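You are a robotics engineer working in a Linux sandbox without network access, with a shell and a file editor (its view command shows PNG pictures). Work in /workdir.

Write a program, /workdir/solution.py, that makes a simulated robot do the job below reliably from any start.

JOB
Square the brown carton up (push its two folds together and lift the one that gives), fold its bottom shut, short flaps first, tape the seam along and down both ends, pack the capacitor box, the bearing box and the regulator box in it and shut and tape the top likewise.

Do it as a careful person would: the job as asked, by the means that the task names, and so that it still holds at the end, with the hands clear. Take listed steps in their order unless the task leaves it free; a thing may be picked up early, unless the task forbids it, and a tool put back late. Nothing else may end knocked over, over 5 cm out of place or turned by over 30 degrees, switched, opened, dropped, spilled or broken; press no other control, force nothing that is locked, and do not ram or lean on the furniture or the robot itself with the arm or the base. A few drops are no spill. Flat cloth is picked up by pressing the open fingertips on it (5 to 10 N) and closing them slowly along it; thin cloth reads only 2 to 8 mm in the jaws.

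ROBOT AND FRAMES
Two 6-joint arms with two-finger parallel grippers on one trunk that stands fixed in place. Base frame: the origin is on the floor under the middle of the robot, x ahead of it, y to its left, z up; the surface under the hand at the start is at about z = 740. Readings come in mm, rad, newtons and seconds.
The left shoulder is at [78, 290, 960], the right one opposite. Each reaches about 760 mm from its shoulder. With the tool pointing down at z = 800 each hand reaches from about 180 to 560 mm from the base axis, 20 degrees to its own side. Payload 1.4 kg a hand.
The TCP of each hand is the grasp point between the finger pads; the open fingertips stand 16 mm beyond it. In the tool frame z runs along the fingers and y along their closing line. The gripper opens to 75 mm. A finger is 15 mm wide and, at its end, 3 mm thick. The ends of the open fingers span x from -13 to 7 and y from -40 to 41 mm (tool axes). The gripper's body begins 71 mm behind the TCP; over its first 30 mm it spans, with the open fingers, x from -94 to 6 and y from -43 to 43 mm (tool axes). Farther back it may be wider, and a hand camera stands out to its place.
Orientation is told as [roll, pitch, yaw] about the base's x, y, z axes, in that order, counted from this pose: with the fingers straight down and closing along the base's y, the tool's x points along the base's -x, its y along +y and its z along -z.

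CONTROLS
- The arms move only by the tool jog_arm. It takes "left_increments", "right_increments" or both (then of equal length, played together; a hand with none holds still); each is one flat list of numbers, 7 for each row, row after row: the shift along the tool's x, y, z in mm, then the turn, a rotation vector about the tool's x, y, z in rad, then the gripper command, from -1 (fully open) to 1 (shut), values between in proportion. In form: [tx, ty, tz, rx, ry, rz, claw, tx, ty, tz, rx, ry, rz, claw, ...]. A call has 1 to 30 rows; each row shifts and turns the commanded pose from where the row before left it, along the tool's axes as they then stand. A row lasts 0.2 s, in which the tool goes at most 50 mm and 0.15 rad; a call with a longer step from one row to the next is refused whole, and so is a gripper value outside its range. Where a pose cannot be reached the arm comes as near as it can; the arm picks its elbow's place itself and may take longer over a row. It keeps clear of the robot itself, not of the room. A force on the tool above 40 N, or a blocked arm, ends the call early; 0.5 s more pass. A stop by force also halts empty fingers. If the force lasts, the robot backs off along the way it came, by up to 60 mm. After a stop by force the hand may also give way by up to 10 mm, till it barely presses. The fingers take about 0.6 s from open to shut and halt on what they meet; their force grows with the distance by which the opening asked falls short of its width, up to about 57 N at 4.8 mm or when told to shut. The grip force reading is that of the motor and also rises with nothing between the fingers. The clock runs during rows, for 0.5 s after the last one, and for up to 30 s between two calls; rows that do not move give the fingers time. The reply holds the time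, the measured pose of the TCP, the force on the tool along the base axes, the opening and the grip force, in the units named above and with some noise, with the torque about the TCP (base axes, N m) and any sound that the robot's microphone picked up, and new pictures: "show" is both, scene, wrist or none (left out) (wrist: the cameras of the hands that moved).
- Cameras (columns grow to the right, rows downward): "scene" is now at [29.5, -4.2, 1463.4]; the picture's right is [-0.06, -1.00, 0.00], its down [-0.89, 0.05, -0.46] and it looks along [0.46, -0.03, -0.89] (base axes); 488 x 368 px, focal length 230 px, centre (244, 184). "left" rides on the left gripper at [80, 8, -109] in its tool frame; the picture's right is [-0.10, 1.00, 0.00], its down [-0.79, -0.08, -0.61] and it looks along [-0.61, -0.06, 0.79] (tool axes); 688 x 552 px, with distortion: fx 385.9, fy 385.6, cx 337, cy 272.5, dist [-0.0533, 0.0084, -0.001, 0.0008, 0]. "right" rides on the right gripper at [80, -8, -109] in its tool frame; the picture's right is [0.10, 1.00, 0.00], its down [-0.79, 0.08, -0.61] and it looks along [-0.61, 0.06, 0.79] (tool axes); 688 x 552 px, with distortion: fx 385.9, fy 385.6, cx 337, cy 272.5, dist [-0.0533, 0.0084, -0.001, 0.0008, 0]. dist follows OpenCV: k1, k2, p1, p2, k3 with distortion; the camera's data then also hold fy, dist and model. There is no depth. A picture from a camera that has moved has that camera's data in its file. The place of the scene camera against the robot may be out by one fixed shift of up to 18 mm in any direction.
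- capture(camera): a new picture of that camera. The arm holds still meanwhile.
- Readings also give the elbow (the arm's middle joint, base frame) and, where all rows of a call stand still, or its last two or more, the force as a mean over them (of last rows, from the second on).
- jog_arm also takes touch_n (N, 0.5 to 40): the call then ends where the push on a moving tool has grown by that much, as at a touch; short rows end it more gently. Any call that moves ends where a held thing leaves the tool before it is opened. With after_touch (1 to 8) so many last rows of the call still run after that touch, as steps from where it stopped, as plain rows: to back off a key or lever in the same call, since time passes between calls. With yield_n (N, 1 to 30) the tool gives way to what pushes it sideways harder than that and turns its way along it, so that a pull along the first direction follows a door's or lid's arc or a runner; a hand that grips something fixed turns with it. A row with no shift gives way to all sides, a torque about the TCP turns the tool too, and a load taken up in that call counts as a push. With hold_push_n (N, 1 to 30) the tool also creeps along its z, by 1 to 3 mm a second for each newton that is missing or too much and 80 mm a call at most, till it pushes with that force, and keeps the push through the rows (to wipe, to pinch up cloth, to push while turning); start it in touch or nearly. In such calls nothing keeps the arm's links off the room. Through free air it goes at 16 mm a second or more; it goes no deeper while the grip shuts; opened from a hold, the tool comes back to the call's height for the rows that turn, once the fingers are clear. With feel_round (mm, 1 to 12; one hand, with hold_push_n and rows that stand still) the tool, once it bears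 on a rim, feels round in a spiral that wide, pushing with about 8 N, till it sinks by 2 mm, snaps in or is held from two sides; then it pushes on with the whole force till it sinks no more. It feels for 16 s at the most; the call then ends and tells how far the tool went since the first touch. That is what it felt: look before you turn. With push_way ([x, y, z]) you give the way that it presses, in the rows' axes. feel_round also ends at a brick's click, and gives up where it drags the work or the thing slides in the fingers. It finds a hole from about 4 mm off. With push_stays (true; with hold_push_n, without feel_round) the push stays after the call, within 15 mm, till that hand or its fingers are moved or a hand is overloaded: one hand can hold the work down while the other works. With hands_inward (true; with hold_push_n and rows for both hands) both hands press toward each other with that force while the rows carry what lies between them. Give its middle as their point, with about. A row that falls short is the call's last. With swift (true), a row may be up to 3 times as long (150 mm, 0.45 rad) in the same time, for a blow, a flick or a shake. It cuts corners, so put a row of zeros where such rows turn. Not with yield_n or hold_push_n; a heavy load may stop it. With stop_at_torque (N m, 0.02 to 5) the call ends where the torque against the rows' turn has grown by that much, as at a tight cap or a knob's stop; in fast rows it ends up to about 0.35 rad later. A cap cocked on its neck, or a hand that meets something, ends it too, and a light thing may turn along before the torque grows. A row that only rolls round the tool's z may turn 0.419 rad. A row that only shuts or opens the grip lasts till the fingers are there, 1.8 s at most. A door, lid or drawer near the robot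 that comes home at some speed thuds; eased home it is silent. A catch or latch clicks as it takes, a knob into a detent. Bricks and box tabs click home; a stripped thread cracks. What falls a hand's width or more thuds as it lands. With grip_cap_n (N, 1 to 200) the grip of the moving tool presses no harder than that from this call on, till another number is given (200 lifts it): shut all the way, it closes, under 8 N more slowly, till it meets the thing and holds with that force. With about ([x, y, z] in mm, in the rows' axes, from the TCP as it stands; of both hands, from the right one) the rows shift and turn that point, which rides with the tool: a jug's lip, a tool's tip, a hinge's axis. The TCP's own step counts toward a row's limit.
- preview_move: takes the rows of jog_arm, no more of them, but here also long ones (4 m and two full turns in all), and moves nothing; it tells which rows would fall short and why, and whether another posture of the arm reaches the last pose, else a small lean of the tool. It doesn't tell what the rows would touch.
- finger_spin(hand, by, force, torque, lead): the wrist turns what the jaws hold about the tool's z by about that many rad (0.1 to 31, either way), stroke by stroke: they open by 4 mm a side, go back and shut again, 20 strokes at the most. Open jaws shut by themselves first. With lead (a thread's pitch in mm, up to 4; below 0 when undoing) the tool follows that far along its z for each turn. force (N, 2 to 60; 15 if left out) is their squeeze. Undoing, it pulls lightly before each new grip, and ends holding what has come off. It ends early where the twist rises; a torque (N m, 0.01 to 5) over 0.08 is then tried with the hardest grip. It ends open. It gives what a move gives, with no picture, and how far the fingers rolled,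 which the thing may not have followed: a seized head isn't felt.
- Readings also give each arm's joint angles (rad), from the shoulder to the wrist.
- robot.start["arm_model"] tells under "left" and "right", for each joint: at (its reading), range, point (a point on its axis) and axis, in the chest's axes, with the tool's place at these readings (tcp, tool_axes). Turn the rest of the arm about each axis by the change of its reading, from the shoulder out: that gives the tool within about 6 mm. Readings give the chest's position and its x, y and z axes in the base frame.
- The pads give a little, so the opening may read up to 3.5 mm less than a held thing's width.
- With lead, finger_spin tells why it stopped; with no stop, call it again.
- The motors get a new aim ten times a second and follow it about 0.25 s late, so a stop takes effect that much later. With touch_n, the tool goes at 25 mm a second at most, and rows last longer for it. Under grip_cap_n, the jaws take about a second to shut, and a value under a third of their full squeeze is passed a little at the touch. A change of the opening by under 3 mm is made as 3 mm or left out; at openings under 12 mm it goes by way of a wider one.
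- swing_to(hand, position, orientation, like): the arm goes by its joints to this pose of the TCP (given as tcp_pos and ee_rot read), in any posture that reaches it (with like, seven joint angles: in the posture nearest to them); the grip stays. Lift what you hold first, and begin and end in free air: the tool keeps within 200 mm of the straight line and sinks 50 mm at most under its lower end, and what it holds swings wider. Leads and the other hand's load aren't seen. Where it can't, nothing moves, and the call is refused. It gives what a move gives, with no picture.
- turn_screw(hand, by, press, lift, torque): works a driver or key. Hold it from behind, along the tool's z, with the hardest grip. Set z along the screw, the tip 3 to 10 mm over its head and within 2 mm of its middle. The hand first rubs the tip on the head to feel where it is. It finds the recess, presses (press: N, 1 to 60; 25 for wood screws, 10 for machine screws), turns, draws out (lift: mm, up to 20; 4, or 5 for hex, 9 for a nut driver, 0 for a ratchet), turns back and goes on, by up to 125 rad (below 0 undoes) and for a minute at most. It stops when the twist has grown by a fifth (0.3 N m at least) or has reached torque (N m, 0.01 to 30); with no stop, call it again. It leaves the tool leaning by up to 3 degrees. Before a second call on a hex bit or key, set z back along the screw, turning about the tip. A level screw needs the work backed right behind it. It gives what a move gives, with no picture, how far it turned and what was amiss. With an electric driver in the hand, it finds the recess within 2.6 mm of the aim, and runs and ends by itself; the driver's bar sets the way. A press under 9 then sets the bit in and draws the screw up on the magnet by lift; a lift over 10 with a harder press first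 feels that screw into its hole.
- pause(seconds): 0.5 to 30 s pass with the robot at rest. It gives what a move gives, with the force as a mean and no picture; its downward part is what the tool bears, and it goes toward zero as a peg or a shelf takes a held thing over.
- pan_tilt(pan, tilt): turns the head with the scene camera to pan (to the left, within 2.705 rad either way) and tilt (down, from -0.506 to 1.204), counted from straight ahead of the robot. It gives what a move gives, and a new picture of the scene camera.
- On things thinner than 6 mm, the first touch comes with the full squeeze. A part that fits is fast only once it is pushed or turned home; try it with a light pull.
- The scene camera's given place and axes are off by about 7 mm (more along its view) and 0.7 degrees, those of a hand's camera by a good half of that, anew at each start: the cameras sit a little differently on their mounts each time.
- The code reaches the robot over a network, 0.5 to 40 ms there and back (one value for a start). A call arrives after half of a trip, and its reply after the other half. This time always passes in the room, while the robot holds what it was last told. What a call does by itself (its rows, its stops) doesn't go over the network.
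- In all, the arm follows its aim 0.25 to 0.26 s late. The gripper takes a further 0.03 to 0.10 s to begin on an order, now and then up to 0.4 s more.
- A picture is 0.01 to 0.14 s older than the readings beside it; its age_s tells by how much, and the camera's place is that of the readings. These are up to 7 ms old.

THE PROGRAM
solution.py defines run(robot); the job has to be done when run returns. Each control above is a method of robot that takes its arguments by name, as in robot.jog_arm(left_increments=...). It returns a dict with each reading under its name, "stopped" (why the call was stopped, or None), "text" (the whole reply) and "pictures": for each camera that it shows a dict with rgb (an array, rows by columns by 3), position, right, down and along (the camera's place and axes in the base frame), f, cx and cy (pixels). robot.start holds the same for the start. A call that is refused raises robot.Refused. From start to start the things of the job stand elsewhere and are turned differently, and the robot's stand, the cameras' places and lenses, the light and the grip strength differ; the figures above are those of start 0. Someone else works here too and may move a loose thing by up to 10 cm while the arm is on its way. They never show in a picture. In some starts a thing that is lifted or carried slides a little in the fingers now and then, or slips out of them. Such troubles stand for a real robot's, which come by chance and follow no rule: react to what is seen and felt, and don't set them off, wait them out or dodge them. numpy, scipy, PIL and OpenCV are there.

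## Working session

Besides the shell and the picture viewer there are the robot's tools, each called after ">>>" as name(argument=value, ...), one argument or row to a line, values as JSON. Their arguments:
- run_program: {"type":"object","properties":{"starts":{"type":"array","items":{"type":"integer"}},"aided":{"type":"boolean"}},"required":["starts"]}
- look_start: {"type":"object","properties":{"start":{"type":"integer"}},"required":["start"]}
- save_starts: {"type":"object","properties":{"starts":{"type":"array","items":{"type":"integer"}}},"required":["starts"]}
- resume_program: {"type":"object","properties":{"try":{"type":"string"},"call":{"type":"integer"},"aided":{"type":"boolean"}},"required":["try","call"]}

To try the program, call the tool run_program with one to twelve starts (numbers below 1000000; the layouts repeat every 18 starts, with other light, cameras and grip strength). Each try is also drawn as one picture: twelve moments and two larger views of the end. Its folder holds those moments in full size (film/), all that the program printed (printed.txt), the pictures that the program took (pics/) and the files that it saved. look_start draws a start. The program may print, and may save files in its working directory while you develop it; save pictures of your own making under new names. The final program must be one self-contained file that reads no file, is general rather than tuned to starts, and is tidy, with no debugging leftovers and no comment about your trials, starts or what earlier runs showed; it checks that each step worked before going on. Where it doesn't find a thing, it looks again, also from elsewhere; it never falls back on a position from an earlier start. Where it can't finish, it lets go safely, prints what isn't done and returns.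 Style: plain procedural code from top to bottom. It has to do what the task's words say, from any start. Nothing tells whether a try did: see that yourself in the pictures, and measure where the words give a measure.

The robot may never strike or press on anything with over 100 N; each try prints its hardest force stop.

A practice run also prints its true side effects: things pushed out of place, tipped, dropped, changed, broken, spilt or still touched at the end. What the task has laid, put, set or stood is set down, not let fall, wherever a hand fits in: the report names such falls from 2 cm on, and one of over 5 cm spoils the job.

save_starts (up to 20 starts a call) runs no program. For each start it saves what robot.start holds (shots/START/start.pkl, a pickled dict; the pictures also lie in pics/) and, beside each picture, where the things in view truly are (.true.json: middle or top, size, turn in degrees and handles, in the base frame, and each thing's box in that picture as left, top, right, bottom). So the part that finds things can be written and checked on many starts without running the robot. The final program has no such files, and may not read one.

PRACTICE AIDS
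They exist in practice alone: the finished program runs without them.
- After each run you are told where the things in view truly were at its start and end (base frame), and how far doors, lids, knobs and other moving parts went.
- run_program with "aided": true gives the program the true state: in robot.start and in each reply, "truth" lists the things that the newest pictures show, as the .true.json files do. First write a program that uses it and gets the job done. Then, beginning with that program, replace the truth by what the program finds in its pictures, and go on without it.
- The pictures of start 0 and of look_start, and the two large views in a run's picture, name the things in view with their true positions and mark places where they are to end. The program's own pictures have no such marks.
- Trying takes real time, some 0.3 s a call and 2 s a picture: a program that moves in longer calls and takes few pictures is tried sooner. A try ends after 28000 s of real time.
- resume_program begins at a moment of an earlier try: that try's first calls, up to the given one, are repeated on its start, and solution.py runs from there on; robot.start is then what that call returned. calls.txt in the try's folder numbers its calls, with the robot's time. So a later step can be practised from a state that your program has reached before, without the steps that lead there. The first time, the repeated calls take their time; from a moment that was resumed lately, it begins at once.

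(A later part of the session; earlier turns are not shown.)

>>> run_program(
  starts=[196,197,198,199,200,201,202,203,204,205,206,207],
)

```text
start 196: the program ran to its end; ended at 894 s after 608 calls; force stops 0; side effects: none; picture: runs/139_start196/film.png
truly, at the start (base frame, mm): brown carton middle [375.0, -67.0, 742.0], turned -87.0 degrees; capacitor box middle [365.0, 196.0, 758.0], turned -130.0 degrees; brown carton inside top [330.0, -69.0, 818.0], turned -87.0 degrees; bearing box middle [471.0, 190.0, 754.0], turned 100.0 degrees; regulator box middle [423.0, 92.0, 762.0], turned 172.0 degrees; brown carton front bottom flap middle [286.0, -72.0, 742.0], turned to 0.0 degrees (shut 90.0, open 0.0); brown carton left bottom flap middle [288.0, -36.0, 748.0], turned to 0.0 degrees (shut 90.0, open 0.0); brown carton left wall middle [373.0, -32.0, 748.0], turned to 2.0 degrees (shut 90.0, open 0.0); brown carton back bottom flap middle [293.0, -221.0, 751.0], turned to 0.0 degrees (shut 90.0, open 0.0); brown carton back wall middle [382.0, -217.0, 751.0], turned to 178.0 degrees (shut 90.0, open 0.0); brown carton left top flap middle [458.0, -28.0, 748.0], turned to 0.0 degrees (shut 90.0, open 0.0); brown carton front top flap middle [463.0, -63.0, 742.0], turned to 0.0 degrees (shut 90.0, open 0.0); brown carton back top flap middle [471.0, -213.0, 751.0], turned to 0.0 degrees (shut 90.0, open 0.0); red tape gun middle [374.0, -470.0, 769.0], turned 10.0 degrees
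truly, at the end (base frame, mm): brown carton middle [512.0, -75.0, 792.0], turned -91.0 degrees; red tape gun middle [374.0, -470.0, 769.0], turned 10.0 degrees; brown carton left wall middle [438.0, 35.0, 792.0], turned to 87.5 degrees (shut 90.0, open 0.0)
truly, parts that move: brown carton front bottom flap turns from 90 (shut) to 0 (open) degrees: 0 at the start, -10.8 to 90.3 on the way, 90.1 at the end; brown carton left bottom flap turns from 90 (shut) to 0 (open) degrees: 0 at the start, 0 to 166.2 on the way, 89.8 at the end; brown carton left wall turns from 90 (shut) to 0 (open) degrees: 2 at the start, 2 to 135 on the way, 87.5 at the end; brown carton back bottom flap turns from 90 (shut) to 0 (open) degrees: 0 at the start, -4.4 to 90.4 on the way, 90 at the end; brown carton back wall turns from 90 (shut) to 0 (open) degrees: 178 at the start, 45 to 178 on the way, 92.5 at the end; brown carton left top flap turns from 90 (shut) to 0 (open) degrees: 0 at the start, -4.6 to 168.2 on the way, 90 at the end; brown carton front top flap turns from 90 (shut) to 0 (open) degrees: 0 at the start, -4.7 to 90.3 on the way, 90.3 at the end; brown carton back top flap turns from 90 (shut) to 0 (open) degrees: 0 at the start, -8.4 to 90.4 on the way, 90.3 at the end
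The carton is packed, shut and taped.

start 197: the program ran to its end; ended at 926 s after 606 calls; force stops 0; side effects: none; picture: runs/139_start197/film.png
truly, at the start (base frame, mm): brown carton middle [290.0, -25.0, 742.0], turned -90.0 degrees; capacitor box middle [392.0, 158.0, 758.0], turned -68.0 degrees; brown carton inside top [245.0, -25.0, 818.0], turned -90.0 degrees; bearing box middle [414.0, 297.0, 754.0], turned 44.0 degrees; regulator box middle [501.0, 176.0, 762.0], turned 169.0 degrees; brown carton left wall middle [290.0, 10.0, 748.0], turned to 2.0 degrees (shut 90.0, open 0.0); brown carton front bottom flap middle [201.0, -25.0, 742.0], turned to 0.0 degrees (shut 90.0, open 0.0); brown carton left bottom flap middle [205.0, 10.0, 748.0], turned to 0.0 degrees (shut 90.0, open 0.0); brown carton back wall middle [290.0, -175.0, 751.0], turned to 178.0 degrees (shut 90.0, open 0.0); brown carton back bottom flap middle [201.0, -175.0, 751.0], turned to 0.0 degrees (shut 90.0, open 0.0); brown carton front top flap middle [379.0, -25.0, 742.0], turned to 0.0 degrees (shut 90.0, open 0.0); brown carton left top flap middle [375.0, 10.0, 748.0], turned to 0.0 degrees (shut 90.0, open 0.0); brown carton back top flap middle [379.0, -175.0, 751.0], turned to 0.0 degrees (shut 90.0, open 0.0); carton leaflet middle [669.0, -100.0, 873.0], turned -90.0 degrees; red tape gun middle [304.0, -466.0, 769.0], turned 10.0 degrees
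truly, at the end (base frame, mm): brown carton middle [504.0, -63.0, 792.0], turned -88.0 degrees; red tape gun middle [305.0, -471.0, 769.0], turned 6.0 degrees; brown carton left wall middle [422.0, 42.0, 792.0], turned to 87.4 degrees (shut 90.0, open 0.0); brown carton left top flap middle [426.0, 5.0, 834.0], turned to 98.5 degrees (shut 90.0, open 0.0)
truly, parts that move: brown carton left wall turns from 90 (shut) to 0 (open) degrees: 2 at the start, 2 to 134.8 on the way, 87.4 at the end; brown carton front bottom flap turns from 90 (shut) to 0 (open) degrees: 0 at the start, -4.4 to 90.4 on the way, 90.2 at the end; brown carton left bottom flap turns from 90 (shut) to 0 (open) degrees: 0 at the start, 0 to 172 on the way, 94.3 at the end; brown carton back wall turns from 90 (shut) to 0 (open) degrees: 178 at the start, 45.2 to 178 on the way, 92.6 at the end; brown carton back bottom flap turns from 90 (shut) to 0 (open) degrees: 0 at the start, -6.6 to 90.3 on the way, 90.1 at the end; brown carton front top flap turns from 90 (shut) to 0 (open) degrees: 0 at the start, -6.6 to 90.5 on the way, 90.5 at the end; brown carton left top flap turns from 90 (shut) to 0 (open) degrees: 0 at the start, -2.7 to 172 on the way, 98.5 at the end; brown carton back top flap turns from 90 (shut) to 0 (open) degrees: 0 at the start, -4.9 to 90.4 on the way, 90.3 at the end
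The carton is packed, shut and taped.

start 198: the program ran to its end; ended at 950 s after 619 calls; force stops 0; side effects: none; picture: runs/139_start198/film.png
truly, at the start (base frame, mm): brown carton middle [332.0, -89.0, 742.0], turned -85.0 degrees; capacitor box middle [369.0, 84.0, 758.0], turned -72.0 degrees; brown carton inside top [288.0, -93.0, 818.0], turned -85.0 degrees; bearing box middle [536.0, 183.0, 754.0], turned 44.0 degrees; regulator box middle [416.0, 187.0, 762.0], turned 102.0 degrees; brown carton left wall middle [329.0, -54.0, 748.0], turned to 2.0 degrees (shut 90.0, open 0.0); brown carton front bottom flap middle [244.0, -97.0, 742.0], turned to 0.0 degrees (shut 90.0, open 0.0); brown carton left bottom flap middle [245.0, -62.0, 748.0], turned to 0.0 degrees (shut 90.0, open 0.0); brown carton back wall middle [346.0, -238.0, 751.0], turned to 178.0 degrees (shut 90.0, open 0.0); brown carton back bottom flap middle [258.0, -246.0, 751.0], turned to 0.0 degrees (shut 90.0, open 0.0); brown carton left top flap middle [414.0, -46.0, 748.0], turned to 0.0 degrees (shut 90.0, open 0.0); brown carton front top flap middle [421.0, -81.0, 742.0], turned to 0.0 degrees (shut 90.0, open 0.0); brown carton back top flap middle [434.0, -230.0, 751.0], turned to 0.0 degrees (shut 90.0, open 0.0); red tape gun middle [426.0, -434.0, 769.0], turned 14.0 degrees; carton leaflet middle [723.0, -225.0, 873.0], turned -96.0 degrees
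truly, at the end (base frame, mm): brown carton middle [503.0, -66.0, 792.0], turned -89.0 degrees; red tape gun middle [430.0, -430.0, 769.0], turned 11.0 degrees; brown carton left wall middle [425.0, 42.0, 792.0], turned to 87.4 degrees (shut 90.0, open 0.0); brown carton left top flap middle [427.0, 4.0, 836.0], turned to 95.1 degrees (shut 90.0, open 0.0)
truly, parts that move: brown carton left wall turns from 90 (shut) to 0 (open) degrees: 2 at the start, 2 to 135 on the way, 87.4 at the end; brown carton front bottom flap turns from 90 (shut) to 0 (open) degrees: 0 at the start, -5.7 to 90.4 on the way, 90 at the end; brown carton left bottom flap turns from 90 (shut) to 0 (open) degrees: 0 at the start, 0 to 172 on the way, 91 at the end; brown carton back wall turns from 90 (shut) to 0 (open) degrees: 178 at the start, 45 to 178 on the way, 92.6 at the end; brown carton back bottom flap turns from 90 (shut) to 0 (open) degrees: 0 at the start, -5.1 to 90.4 on the way, 90 at the end; brown carton left top flap turns from 90 (shut) to 0 (open) degrees: 0 at the start, -2.7 to 172 on the way, 95.1 at the end; brown carton front top flap turns from 90 (shut) to 0 (open) degrees: 0 at the start, -6.7 to 90.5 on the way, 90.4 at the end; brown carton back top flap turns from 90 (shut) to 0 (open) degrees: 0 at the start, -5.7 to 90.4 on the way, 90.3 at the end
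The carton is packed, shut and taped.

start 199: the program ran to its end; ended at 1475 s after 1024 calls; force stops 1, the hardest at 40 N; side effects: none; picture: runs/139_start199/film.png
truly, at the start (base frame, mm): brown carton middle [445.0, -152.0, 742.0], turned -88.0 degrees; capacitor box middle [353.0, 257.0, 758.0], turned 151.0 degrees; brown carton inside top [401.0, -153.0, 818.0], turned -88.0 degrees; bearing box middle [486.0, 185.0, 754.0], turned -122.0 degrees; regulator box middle [378.0, 42.0, 762.0], turned 155.0 degrees; brown carton front bottom flap middle [356.0, -155.0, 742.0], turned to 0.0 degrees (shut 90.0, open 0.0); brown carton left bottom flap middle [359.0, -119.0, 748.0], turned to 0.0 degrees (shut 90.0, open 0.0); brown carton back bottom flap middle [361.0, -304.0, 751.0], turned to 0.0 degrees (shut 90.0, open 0.0); brown carton left wall middle [444.0, -116.0, 748.0], turned to 2.0 degrees (shut 90.0, open 0.0); brown carton back wall middle [450.0, -301.0, 751.0], turned to 178.0 degrees (shut 90.0, open 0.0); brown carton left top flap middle [529.0, -114.0, 748.0], turned to 0.0 degrees (shut 90.0, open 0.0); brown carton front top flap middle [534.0, -149.0, 742.0], turned to 0.0 degrees (shut 90.0, open 0.0); brown carton back top flap middle [539.0, -298.0, 751.0], turned to 0.0 degrees (shut 90.0, open 0.0); red tape gun middle [467.0, -522.0, 769.0], turned 9.0 degrees
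truly, at the end (base frame, mm): brown carton middle [513.0, -75.0, 792.0], turned -90.0 degrees; red tape gun middle [470.0, -518.0, 769.0], turned 11.0 degrees; brown carton left wall middle [436.0, 33.0, 792.0], turned to 87.4 degrees (shut 90.0, open 0.0)
truly, parts that move: brown carton front bottom flap turns from 90 (shut) to 0 (open) degrees: 0 at the start, -9.2 to 90.3 on the way, 90.1 at the end; brown carton left bottom flap turns from 90 (shut) to 0 (open) degrees: 0 at the start, 0 to 172 on the way, 89.7 at the end; brown carton back bottom flap turns from 90 (shut) to 0 (open) degrees: 0 at the start, -5.9 to 90.4 on the way, 90.1 at the end; brown carton left wall turns from 90 (shut) to 0 (open) degrees: 2 at the start, 2 to 135 on the way, 87.4 at the end; brown carton back wall turns from 90 (shut) to 0 (open) degrees: 178 at the start, 45 to 178 on the way, 92.6 at the end; brown carton left top flap turns from 90 (shut) to 0 (open) degrees: 0 at the start, 0 to 169.2 on the way, 91 at the end; brown carton front top flap turns from 90 (shut) to 0 (open) degrees: 0 at the start, -4.4 to 90.3 on the way, 90.3 at the end; brown carton back top flap turns from 90 (shut) to 0 (open) degrees: 0 at the start, -6.1 to 90.5 on the way, 90.4 at the end
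The carton is packed, shut and taped.

start 200: the program ran to its end; ended at 891 s after 595 calls; force stops 0; side effects: none; picture: runs/139_start200/film.png
truly, at the start (base frame, mm): brown carton middle [472.0, -201.0, 742.0], turned -88.0 degrees; capacitor box middle [511.0, -22.0, 758.0], turned 82.0 degrees; brown carton inside top [428.0, -202.0, 818.0], turned -88.0 degrees; bearing box middle [266.0, 55.0, 754.0], turned 83.0 degrees; regulator box middle [365.0, -45.0, 762.0], turned -175.0 degrees; brown carton back bottom flap middle [388.0, -353.0, 751.0], turned to 0.0 degrees (shut 90.0, open 0.0); brown carton back wall middle [476.0, -351.0, 751.0], turned to 178.0 degrees (shut 90.0, open 0.0); brown carton front bottom flap middle [384.0, -203.0, 742.0], turned to 0.0 degrees (shut 90.0, open 0.0); brown carton left bottom flap middle [386.0, -168.0, 748.0], turned to 0.0 degrees (shut 90.0, open 0.0); brown carton left wall middle [471.0, -166.0, 748.0], turned to 2.0 degrees (shut 90.0, open 0.0); brown carton back top flap middle [565.0, -348.0, 751.0], turned to 0.0 degrees (shut 90.0, open 0.0); brown carton front top flap middle [561.0, -198.0, 742.0], turned to 0.0 degrees (shut 90.0, open 0.0); brown carton left top flap middle [556.0, -163.0, 748.0], turned to 0.0 degrees (shut 90.0, open 0.0); red tape gun middle [414.0, -621.0, 769.0], turned 24.0 degrees; carton leaflet middle [745.0, -143.0, 873.0], turned -100.0 degrees
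truly, at the end (base frame, mm): brown carton middle [511.0, -76.0, 792.0], turned -90.0 degrees; red tape gun middle [411.0, -617.0, 769.0], turned 28.0 degrees; brown carton left wall middle [433.0, 32.0, 792.0], turned to 87.4 degrees (shut 90.0, open 0.0)
truly, parts that move: brown carton back bottom flap turns from 90 (shut) to 0 (open) degrees: 0 at the start, -5.2 to 90.3 on the way, 90.1 at the end; brown carton back wall turns from 90 (shut) to 0 (open) degrees: 178 at the start, 45 to 178 on the way, 92.6 at the end; brown carton front bottom flap turns from 90 (shut) to 0 (open) degrees: 0 at the start, -8.4 to 90.3 on the way, 90 at the end; brown carton left bottom flap turns from 90 (shut) to 0 (open) degrees: 0 at the start, 0 to 170.9 on the way, 89.7 at the end; brown carton left wall turns from 90 (shut) to 0 (open) degrees: 2 at the start, 2 to 135 on the way, 87.4 at the end; brown carton back top flap turns from 90 (shut) to 0 (open) degrees: 0 at the start, -8.9 to 90.4 on the way, 90.3 at the end; brown carton front top flap turns from 90 (shut) to 0 (open) degrees: 0 at the start, -4.4 to 90.1 on the way, 90 at the end; brown carton left top flap turns from 90 (shut) to 0 (open) degrees: 0 at the start, -2.1 to 172 on the way, 91.9 at the end
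The carton is packed, shut and taped.

start 201: the program ran to its end; ended at 824 s after 566 calls; force stops 0; side effects: none; picture: runs/139_start201/film.png
truly, at the start (base frame, mm): capacitor box middle [516.0, -5.0, 758.0], turned 11.0 degrees; brown carton inside top [482.0, -195.0, 818.0], turned -103.0 degrees; bearing box middle [303.0, -87.0, 754.0], turned 14.0 degrees; regulator box middle [454.0, 195.0, 762.0], turned -26.0 degrees; brown carton back bottom flap middle [405.0, -331.0, 751.0], turned to 0.0 degrees (shut 90.0, open 0.0); brown carton right bottom flap middle [401.0, -366.0, 744.0], turned to -0.0 degrees (shut 90.0, open 0.0); brown carton front bottom flap middle [439.0, -185.0, 742.0], turned to 0.0 degrees (shut 90.0, open 0.0); brown carton left bottom flap middle [451.0, -152.0, 748.0], turned to 0.0 degrees (shut 90.0, open 0.0); brown carton back wall middle [491.0, -351.0, 751.0], turned to 178.0 degrees (shut 90.0, open 0.0); brown carton left wall middle [533.0, -171.0, 748.0], turned to 2.0 degrees (shut 90.0, open 0.0); brown carton back top flap middle [578.0, -372.0, 751.0], turned to 0.0 degrees (shut 90.0, open 0.0); brown carton front top flap middle [612.0, -226.0, 742.0], turned to 0.0 degrees (shut 90.0, open 0.0); brown carton left top flap middle [616.0, -190.0, 748.0], turned to 0.0 degrees (shut 90.0, open 0.0)
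truly, at the end (base frame, mm): brown carton middle [513.0, -70.0, 792.0], turned -89.0 degrees; red tape gun middle [479.0, -617.0, 769.0], turned -7.0 degrees; brown carton left wall middle [433.0, 37.0, 792.0], turned to 87.4 degrees (shut 90.0, open 0.0); brown carton left top flap middle [436.0, -1.0, 839.0], turned to 90.9 degrees (shut 90.0, open 0.0)
truly, parts that move: brown carton back bottom flap turns from 90 (shut) to 0 (open) degrees: 0 at the start, -4.9 to 90.3 on the way, 90.1 at the end; brown carton right bottom flap turns from 90 (shut) to 0 (open) degrees: -0 at the start, -0 to 155.8 on the way, 89.7 at the end; brown carton front bottom flap turns from 90 (shut) to 0 (open) degrees: 0 at the start, -5.1 to 90.3 on the way, 90 at the end; brown carton left bottom flap turns from 90 (shut) to 0 (open) degrees: 0 at the start, 0 to 172 on the way, 89.7 at the end; brown carton back wall turns from 90 (shut) to 0 (open) degrees: 178 at the start, 46.2 to 178 on the way, 92.6 at the end; brown carton left wall turns from 90 (shut) to 0 (open) degrees: 2 at the start, 2 to 133.8 on the way, 87.4 at the end; brown carton back top flap turns from 90 (shut) to 0 (open) degrees: 0 at the start, -5.5 to 90.4 on the way, 90.4 at the end; brown carton front top flap turns from 90 (shut) to 0 (open) degrees: 0 at the start, -5.1 to 90.3 on the way, 90.3 at the end
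The carton is packed, shut and taped.

start 202: the program ran to its end; ended at 826 s after 567 calls; force stops 0; side effects: none; picture: runs/139_start202/film.png
truly, at the start (base frame, mm): brown carton middle [440.0, -175.0, 742.0], turned -90.0 degrees; capacitor box middle [302.0, -25.0, 758.0], turned -4.0 degrees; brown carton inside top [395.0, -175.0, 818.0], turned -90.0 degrees; bearing box middle [430.0, 42.0, 754.0], turned 141.0 degrees; regulator box middle [361.0, 126.0, 762.0], turned -96.0 degrees; brown carton back bottom flap middle [351.0, -325.0, 751.0], turned to 0.0 degrees (shut 90.0, open 0.0); brown carton back wall middle [440.0, -325.0, 751.0], turned to 178.0 degrees (shut 90.0, open 0.0); brown carton front bottom flap middle [351.0, -175.0, 742.0], turned to 0.0 degrees (shut 90.0, open 0.0); brown carton left bottom flap middle [355.0, -140.0, 748.0], turned to 0.0 degrees (shut 90.0, open 0.0); brown carton left wall middle [440.0, -140.0, 748.0], turned to 2.0 degrees (shut 90.0, open 0.0); brown carton back top flap middle [529.0, -325.0, 751.0], turned to 0.0 degrees (shut 90.0, open 0.0); brown carton front top flap middle [529.0, -175.0, 742.0], turned to 0.0 degrees (shut 90.0, open 0.0); brown carton left top flap middle [525.0, -140.0, 748.0], turned to 0.0 degrees (shut 90.0, open 0.0); red tape gun middle [454.0, -616.0, 769.0], turned 10.0 degrees
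truly, at the end (base frame, mm): brown carton middle [515.0, -64.0, 792.0], turned -88.0 degrees; red tape gun middle [452.0, -619.0, 769.0], turned 11.0 degrees; brown carton left wall middle [434.0, 42.0, 792.0], turned to 87.5 degrees (shut 90.0, open 0.0); brown carton left top flap middle [437.0, 4.0, 836.0], turned to 94.9 degrees (shut 90.0, open 0.0)
truly, parts that move: brown carton back bottom flap turns from 90 (shut) to 0 (open) degrees: 0 at the start, -5.5 to 90.4 on the way, 90.2 at the end; brown carton back wall turns from 90 (shut) to 0 (open) degrees: 178 at the start, 45 to 178 on the way, 92.5 at the end; brown carton front bottom flap turns from 90 (shut) to 0 (open) degrees: 0 at the start, -5.9 to 90.5 on the way, 90.2 at the end; brown carton left bottom flap turns from 90 (shut) to 0 (open) degrees: 0 at the start, 0 to 172 on the way, 89.9 at the end; brown carton left wall turns from 90 (shut) to 0 (open) degrees: 2 at the start, 2 to 135 on the way, 87.5 at the end; brown carton back top flap turns from 90 (shut) to 0 (open) degrees: 0 at the start, -4.5 to 90.5 on the way, 90.4 at the end; brown carton front top flap turns from 90 (shut) to 0 (open) degrees: 0 at the start, -5.8 to 90.5 on the way, 90.4 at the end; brown carton left top flap turns from 90 (shut) to 0 (open) degrees: 0 at the start, -1.5 to 172 on the way, 94.9 at the end
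The carton is packed, shut and taped.

start 203: the program ran to its end; ended at 927 s after 623 calls; force stops 0; side effects: none; picture: runs/139_start203/film.png
truly, at the start (base frame, mm): brown carton middle [459.0, -12.0, 742.0], turned -102.0 degrees; capacitor box middle [323.0, 314.0, 758.0], turned -18.0 degrees; brown carton inside top [415.0, -3.0, 818.0], turned -102.0 degrees; bearing box middle [310.0, 151.0, 754.0], turned 96.0 degrees; regulator box middle [514.0, 247.0, 762.0], turned 131.0 degrees; brown carton back bottom flap middle [342.0, -141.0, 751.0], turned to 0.0 degrees (shut 90.0, open 0.0); brown carton front bottom flap middle [372.0, 5.0, 742.0], turned to 0.0 degrees (shut 90.0, open 0.0); brown carton left bottom flap middle [383.0, 39.0, 748.0], turned to 0.0 degrees (shut 90.0, open 0.0); brown carton back wall middle [429.0, -159.0, 751.0], turned to 178.0 degrees (shut 90.0, open 0.0); brown carton left wall middle [466.0, 22.0, 748.0], turned to 2.0 degrees (shut 90.0, open 0.0); brown carton back top flap middle [516.0, -177.0, 751.0], turned to 0.0 degrees (shut 90.0, open 0.0); brown carton front top flap middle [546.0, -30.0, 742.0], turned to 0.0 degrees (shut 90.0, open 0.0); brown carton left top flap middle [549.0, 5.0, 748.0], turned to 0.0 degrees (shut 90.0, open 0.0)
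truly, at the end (base frame, mm): brown carton middle [516.0, -59.0, 792.0], turned -86.0 degrees; red tape gun middle [528.0, -472.0, 769.0], turned 9.0 degrees; brown carton left wall middle [433.0, 44.0, 792.0], turned to 87.4 degrees (shut 90.0, open 0.0); brown carton left top flap middle [437.0, 6.0, 835.0], turned to 96.2 degrees (shut 90.0, open 0.0); brown carton right wall middle [447.0, -179.0, 792.0], turned to 87.4 degrees (shut 90.0, open 0.0)
truly, parts that move: brown carton back bottom flap turns from 90 (shut) to 0 (open) degrees: 0 at the start, -6.1 to 90.5 on the way, 90 at the end; brown carton front bottom flap turns from 90 (shut) to 0 (open) degrees: 0 at the start, -3.3 to 90.4 on the way, 90 at the end; brown carton left bottom flap turns from 90 (shut) to 0 (open) degrees: 0 at the start, 0 to 172 on the way, 89.8 at the end; brown carton back wall turns from 90 (shut) to 0 (open) degrees: 178 at the start, 45.4 to 178 on the way, 92.6 at the end; brown carton left wall turns from 90 (shut) to 0 (open) degrees: 2 at the start, 2 to 134.6 on the way, 87.4 at the end; brown carton back top flap turns from 90 (shut) to 0 (open) degrees: 0 at the start, -3.3 to 90.4 on the way, 90.4 at the end; brown carton front top flap turns from 90 (shut) to 0 (open) degrees: 0 at the start, -6.2 to 90.5 on the way, 90.5 at the end; brown carton left top flap turns from 90 (shut) to 0 (open) degrees: 0 at the start, 0 to 172 on the way, 96.2 at the end
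The carton is packed, shut and taped.

start 204: the program ran to its end; ended at 180 s after 204 calls; force stops 0; side effects: none; picture: runs/139_start204/film.png
truly, at the start (base frame, mm): brown carton middle [375.0, -150.0, 742.0], turned -81.0 degrees; capacitor box middle [348.0, 160.0, 758.0], turned -73.0 degrees; brown carton inside top [331.0, -157.0, 818.0], turned -81.0 degrees; bearing box middle [414.0, 45.0, 754.0], turned 22.0 degrees; regulator box middle [502.0, 148.0, 762.0], turned 177.0 degrees; brown carton left wall middle [369.0, -115.0, 748.0], turned to 2.0 degrees (shut 90.0, open 0.0); brown carton back wall middle [399.0, -298.0, 751.0], turned to 178.0 degrees (shut 90.0, open 0.0); brown carton front bottom flap middle [287.0, -164.0, 742.0], turned to 0.0 degrees (shut 90.0, open 0.0); brown carton front top flap middle [463.0, -135.0, 742.0], turned to 0.0 degrees (shut 90.0, open 0.0); brown carton left bottom flap middle [285.0, -129.0, 748.0], turned to 0.0 degrees (shut 90.0, open 0.0); brown carton left top flap middle [453.0, -101.0, 748.0], turned to 0.0 degrees (shut 90.0, open 0.0); brown carton back bottom flap middle [311.0, -312.0, 751.0], turned to 0.0 degrees (shut 90.0, open 0.0); brown carton back top flap middle [487.0, -283.0, 751.0], turned to 0.0 degrees (shut 90.0, open 0.0); carton leaflet middle [707.0, -111.0, 873.0], turned -91.0 degrees
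truly, at the end (base frame, mm): capacitor box middle [348.0, 160.0, 758.0], turned -73.0 degrees; brown carton inside top [331.0, -157.0, 818.0], turned -81.0 degrees; bearing box middle [414.0, 45.0, 754.0], turned 22.0 degrees; regulator box middle [502.0, 148.0, 762.0], turned 177.0 degrees; brown carton back bottom flap middle [311.0, -312.0, 751.0], turned to 0.0 degrees (shut 90.0, open 0.0); brown carton back wall middle [399.0, -298.0, 751.0], turned to 178.0 degrees (shut 90.0, open 0.0); red tape gun middle [537.0, -582.0, 769.0], turned 17.0 degrees
truly, parts that move: brown carton left wall turns from 90 (shut) to 0 (open) degrees: 2 at the start, 2 to 2 on the way, 2 at the end; brown carton back wall turns from 90 (shut) to 0 (open) degrees: 178 at the start, 178 to 178 on the way, 178 at the end; brown carton front bottom flap turns from 90 (shut) to 0 (open) degrees: 0 at the start, 0 to 0 on the way, 0 at the end; brown carton front top flap turns from 90 (shut) to 0 (open) degrees: 0 at the start, 0 to 0 on the way, 0 at the end; brown carton left bottom flap turns from 90 (shut) to 0 (open) degrees: 0 at the start, 0 to 0 on the way, 0 at the end; brown carton left top flap turns from 90 (shut) to 0 (open) degrees: 0 at the start, 0 to 0 on the way, 0 at the end; brown carton back bottom flap turns from 90 (shut) to 0 (open) degrees: 0 at the start, 0 to 0 on the way, 0 at the end; brown carton back top flap turns from 90 (shut) to 0 (open) degrees: 0 at the start, 0 to 0 on the way, 0 at the end
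Stopped because the capacitor box is not to be seen. Not done: clear the work place; square the carton up; stand the carton bottom up; fold the short flaps of the bottom; take the tape gun for the bottom; fold the far long flap of the bottom; fold the near long flap of the bottom; tape the bottom; lay the tape gun down after the bottom; slide the carton back after the bottom; lay the carton on its side; stand the carton upright; pack the capacitor box; pack the bearing box; pack the regulator box; fold the short flaps of the top; take the tape gun for the top; fold the far long flap of the top; fold the near long flap of the top; tape the top; lay the tape gun down after the top; slide the carton back after the top; put the tape gun back.

start 205: the program ran to its end; ended at 905 s after 616 calls; force stops 0; side effects: none; picture: runs/139_start205/film.png
truly, at the start (base frame, mm): capacitor box middle [398.0, 137.0, 758.0], turned -139.0 degrees; brown carton inside top [296.0, -208.0, 818.0], turned -99.0 degrees; bearing box middle [274.0, 27.0, 754.0], turned -76.0 degrees; regulator box middle [506.0, 126.0, 762.0], turned 81.0 degrees; brown carton left wall middle [346.0, -180.0, 748.0], turned to 2.0 degrees (shut 90.0, open 0.0); brown carton front bottom flap middle [253.0, -200.0, 742.0], turned to 0.0 degrees (shut 90.0, open 0.0); brown carton left bottom flap middle [262.0, -166.0, 748.0], turned to 0.0 degrees (shut 90.0, open 0.0); brown carton back wall middle [316.0, -363.0, 751.0], turned to 178.0 degrees (shut 90.0, open 0.0); brown carton back bottom flap middle [228.0, -348.0, 751.0], turned to 0.0 degrees (shut 90.0, open 0.0); brown carton front top flap middle [428.0, -229.0, 742.0], turned to 0.0 degrees (shut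 90.0, open 0.0); brown carton left top flap middle [430.0, -194.0, 748.0], turned to 0.0 degrees (shut 90.0, open 0.0); brown carton back top flap middle [404.0, -377.0, 751.0], turned to 0.0 degrees (shut 90.0, open 0.0); red tape gun middle [354.0, -616.0, 769.0], turned 10.0 degrees; carton leaflet middle [719.0, -250.0, 873.0], turned -90.0 degrees
truly, at the end (base frame, mm): brown carton middle [510.0, -62.0, 792.0], turned -87.0 degrees; red tape gun middle [356.0, -620.0, 769.0], turned 8.0 degrees; brown carton left wall middle [427.0, 42.0, 792.0], turned to 87.4 degrees (shut 90.0, open 0.0); brown carton left top flap middle [431.0, 4.0, 837.0], turned to 92.8 degrees (shut 90.0, open 0.0)
truly, parts that move: brown carton left wall turns from 90 (shut) to 0 (open) degrees: 2 at the start, 2 to 134.9 on the way, 87.4 at the end; brown carton front bottom flap turns from 90 (shut) to 0 (open) degrees: 0 at the start, -6.3 to 90.3 on the way, 90 at the end; brown carton left bottom flap turns from 90 (shut) to 0 (open) degrees: 0 at the start, 0 to 172 on the way, 89.7 at the end; brown carton back wall turns from 90 (shut) to 0 (open) degrees: 178 at the start, 45.1 to 178 on the way, 92.6 at the end; brown carton back bottom flap turns from 90 (shut) to 0 (open) degrees: 0 at the start, -6 to 90.4 on the way, 90.1 at the end; brown carton front top flap turns from 90 (shut) to 0 (open) degrees: 0 at the start, -6.2 to 90.4 on the way, 90.4 at the end; brown carton left top flap turns from 90 (shut) to 0 (open) degrees: 0 at the start, 0 to 172 on the way, 92.8 at the end; brown carton back top flap turns from 90 (shut) to 0 (open) degrees: 0 at the start, -4 to 90.5 on the way, 90.4 at the end
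The carton is packed, shut and taped.

start 206: the program ran to its end; ended at 2440 s after 1734 calls; force stops 0; side effects: none; picture: runs/139_start206/film.png
truly, at the start (base frame, mm): brown carton middle [539.0, -193.0, 742.0], turned -103.0 degrees; capacitor box middle [351.0, -29.0, 758.0], turned 142.0 degrees; brown carton inside top [496.0, -183.0, 818.0], turned -103.0 degrees; bearing box middle [372.0, 69.0, 754.0], turned 58.0 degrees; regulator box middle [543.0, 102.0, 762.0], turned -100.0 degrees; brown carton front bottom flap middle [453.0, -173.0, 742.0], turned to 0.0 degrees (shut 90.0, open 0.0); brown carton left bottom flap middle [464.0, -140.0, 748.0], turned to 0.0 degrees (shut 90.0, open 0.0); brown carton back bottom flap middle [418.0, -319.0, 751.0], turned to 0.0 degrees (shut 90.0, open 0.0); brown carton right bottom flap middle [414.0, -354.0, 744.0], turned to -0.0 degrees (shut 90.0, open 0.0); brown carton left wall middle [547.0, -159.0, 748.0], turned to 2.0 degrees (shut 90.0, open 0.0); brown carton back wall middle [505.0, -339.0, 751.0], turned to 178.0 degrees (shut 90.0, open 0.0); brown carton left top flap middle [630.0, -179.0, 748.0], turned to 0.0 degrees (shut 90.0, open 0.0); brown carton front top flap middle [626.0, -214.0, 742.0], turned to 0.0 degrees (shut 90.0, open 0.0); brown carton back top flap middle [591.0, -360.0, 751.0], turned to 0.0 degrees (shut 90.0, open 0.0)
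truly, at the end (base frame, mm): brown carton middle [456.0, -9.0, 792.0], turned -90.0 degrees; capacitor box middle [435.0, -12.0, 764.0], turned 90.0 degrees; brown carton inside top [378.0, -10.0, 750.0], turned -90.0 degrees; bearing box middle [346.0, -21.0, 759.0], turned 91.0 degrees; regulator box middle [392.0, -12.0, 766.0], turned 91.0 degrees; brown carton left top flap middle [381.0, 100.0, 879.0], turned to -1.0 degrees (shut 90.0, open 0.0); brown carton left wall middle [379.0, 99.0, 794.0], turned to 87.4 degrees (shut 90.0, open 0.0); brown carton left bottom flap middle [379.0, 61.0, 747.0], turned to 89.7 degrees (shut 90.0, open 0.0); brown carton back top flap middle [304.0, -17.0, 885.0], turned to -1.4 degrees (shut 90.0, open 0.0)
truly, parts that move: brown carton front bottom flap turns from 90 (shut) to 0 (open) degrees: 0 at the start, -13 to 90.3 on the way, 88.4 at the end; brown carton left bottom flap turns from 90 (shut) to 0 (open) degrees: 0 at the start, 0 to 163.7 on the way, 89.7 at the end; brown carton back bottom flap turns from 90 (shut) to 0 (open) degrees: 0 at the start, -2.6 to 90.3 on the way, 88.4 at the end; brown carton right bottom flap turns from 90 (shut) to 0 (open) degrees: -0 at the start, -0.3 to 148.1 on the way, 89.7 at the end; brown carton left wall turns from 90 (shut) to 0 (open) degrees: 2 at the start, 2 to 135 on the way, 87.4 at the end; brown carton back wall turns from 90 (shut) to 0 (open) degrees: 178 at the start, 45 to 178 on the way, 92.6 at the end; brown carton left top flap turns from 90 (shut) to 0 (open) degrees: 0 at the start, -3.3 to 4 on the way, -1 at the end; brown carton front top flap turns from 90 (shut) to 0 (open) degrees: 0 at the start, -4.3 to 18.5 on the way, 5.3 at the end
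Stopped because a short flap does not stay folded. Not done: fold the short flaps of the top; take the tape gun for the top; fold the far long flap of the top; fold the near long flap of the top; tape the top; lay the tape gun down after the top; slide the carton back after the top; put the tape gun back.

start 207: the program ran to its end; ended at 858 s after 581 calls; force stops 0; side effects: none; picture: runs/139_start207/film.png
truly, at the start (base frame, mm): brown carton middle [476.0, -199.0, 742.0], turned -76.0 degrees; capacitor box middle [268.0, -6.0, 758.0], turned -163.0 degrees; brown carton inside top [433.0, -210.0, 818.0], turned -76.0 degrees; bearing box middle [277.0, -84.0, 754.0], turned -130.0 degrees; regulator box middle [531.0, 12.0, 762.0], turned -88.0 degrees; brown carton front bottom flap middle [390.0, -221.0, 742.0], turned to 0.0 degrees (shut 90.0, open 0.0); brown carton left bottom flap middle [385.0, -186.0, 748.0], turned to 0.0 degrees (shut 90.0, open 0.0); brown carton back bottom flap middle [428.0, -366.0, 751.0], turned to 0.0 degrees (shut 90.0, open 0.0); brown carton left wall middle [467.0, -165.0, 748.0], turned to 2.0 degrees (shut 90.0, open 0.0); brown carton back wall middle [514.0, -344.0, 751.0], turned to 178.0 degrees (shut 90.0, open 0.0); brown carton left top flap middle [550.0, -144.0, 748.0], turned to 0.0 degrees (shut 90.0, open 0.0); brown carton front top flap middle [562.0, -177.0, 742.0], turned to 0.0 degrees (shut 90.0, open 0.0); brown carton back top flap middle [600.0, -322.0, 751.0], turned to 0.0 degrees (shut 90.0, open 0.0)
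truly, at the end (base frame, mm): brown carton middle [513.0, -67.0, 792.0], turned -89.0 degrees; red tape gun middle [365.0, -669.0, 769.0], turned 15.0 degrees; brown carton left wall middle [434.0, 40.0, 792.0], turned to 87.8 degrees (shut 90.0, open 0.0); brown carton left top flap middle [437.0, 2.0, 835.0], turned to 95.8 degrees (shut 90.0, open 0.0)
truly, parts that move: brown carton front bottom flap turns from 90 (shut) to 0 (open) degrees: 0 at the start, -6.4 to 90.5 on the way, 90.2 at the end; brown carton left bottom flap turns from 90 (shut) to 0 (open) degrees: 0 at the start, -0.1 to 172 on the way, 92.8 at the end; brown carton back bottom flap turns from 90 (shut) to 0 (open) degrees: 0 at the start, -3.6 to 90.4 on the way, 90.2 at the end; brown carton left wall turns from 90 (shut) to 0 (open) degrees: 2 at the start, 2 to 135 on the way, 87.8 at the end; brown carton back wall turns from 90 (shut) to 0 (open) degrees: 178 at the start, 45 to 178 on the way, 92.2 at the end; brown carton left top flap turns from 90 (shut) to 0 (open) degrees: 0 at the start, -1.5 to 172 on the way, 95.8 at the end; brown carton front top flap turns from 90 (shut) to 0 (open) degrees: 0 at the start, -5 to 90.5 on the way, 90.5 at the end; brown carton back top flap turns from 90 (shut) to 0 (open) degrees: 0 at the start, -7.2 to 90.4 on the way, 90.3 at the end
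The carton is packed, shut and taped.
```

```bash
cd /workdir; ls runs/139_start204 runs/139_start204/pics | head -60; cat runs/139_start204/printed.txt; wc -l src/*.py solution.py
```

```text
runs/139_start204:
calls.txt
film
film.png
pics
printed.txt
solution.py

runs/139_start204/pics:
000_left.json
000_left.png
000_right.json
000_right.png
000_scene.json
000_scene.png
002_scene.json
002_scene.png
003_scene.json
003_scene.png
005_scene.json
005_scene.png
007_scene.json
007_scene.png
009_scene.json
009_scene.png
010_left.json
010_left.png
011_right.json
011_right.png
012_scene.json
012_scene.png
013_scene.json
013_scene.png
014_scene.json
014_scene.png
015_scene.json
015_scene.png
016_scene.json
016_scene.png
018_scene.json
018_scene.png
019_scene.json
019_scene.png
020_scene.json
020_scene.png
021_scene.json
021_scene.png
022_scene.json
022_scene.png
024_left.json
024_left.png
026_left.json
026_left.png
028_left.json
028_left.png
031_left.json
031_left.png
044_scene.json
044_scene.png
045_scene.json
Stopped because the capacitor box is not to be seen. Not done: clear the work place; square the carton up; stand the carton bottom up; fold the short flaps of the bottom; take the tape gun for the bottom; fold the far long flap of the bottom; fold the near long flap of the bottom; tape the bottom; lay the tape gun down after the bottom; slide the carton back after the bottom; lay the carton on its side; stand the carton upright; pack the capacitor box; pack the bearing box; pack the regulator box; fold the short flaps of the top; take the tape gun for the top; fold the far long flap of the top; fold the near long flap of the top; tape the top; lay the tape gun down after the top; slide the carton back after the top; put the tape gun back.
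   329 src/a_base.py
   436 src/b_look.py
  1032 src/c_job.py
    24 src/d_run.py
   196 src/devwrap.py
    84 src/dry.py
    13 src/ft.py
    11 src/util.py
    39 src/vt.py
  1798 solution.py
  3962 total
```

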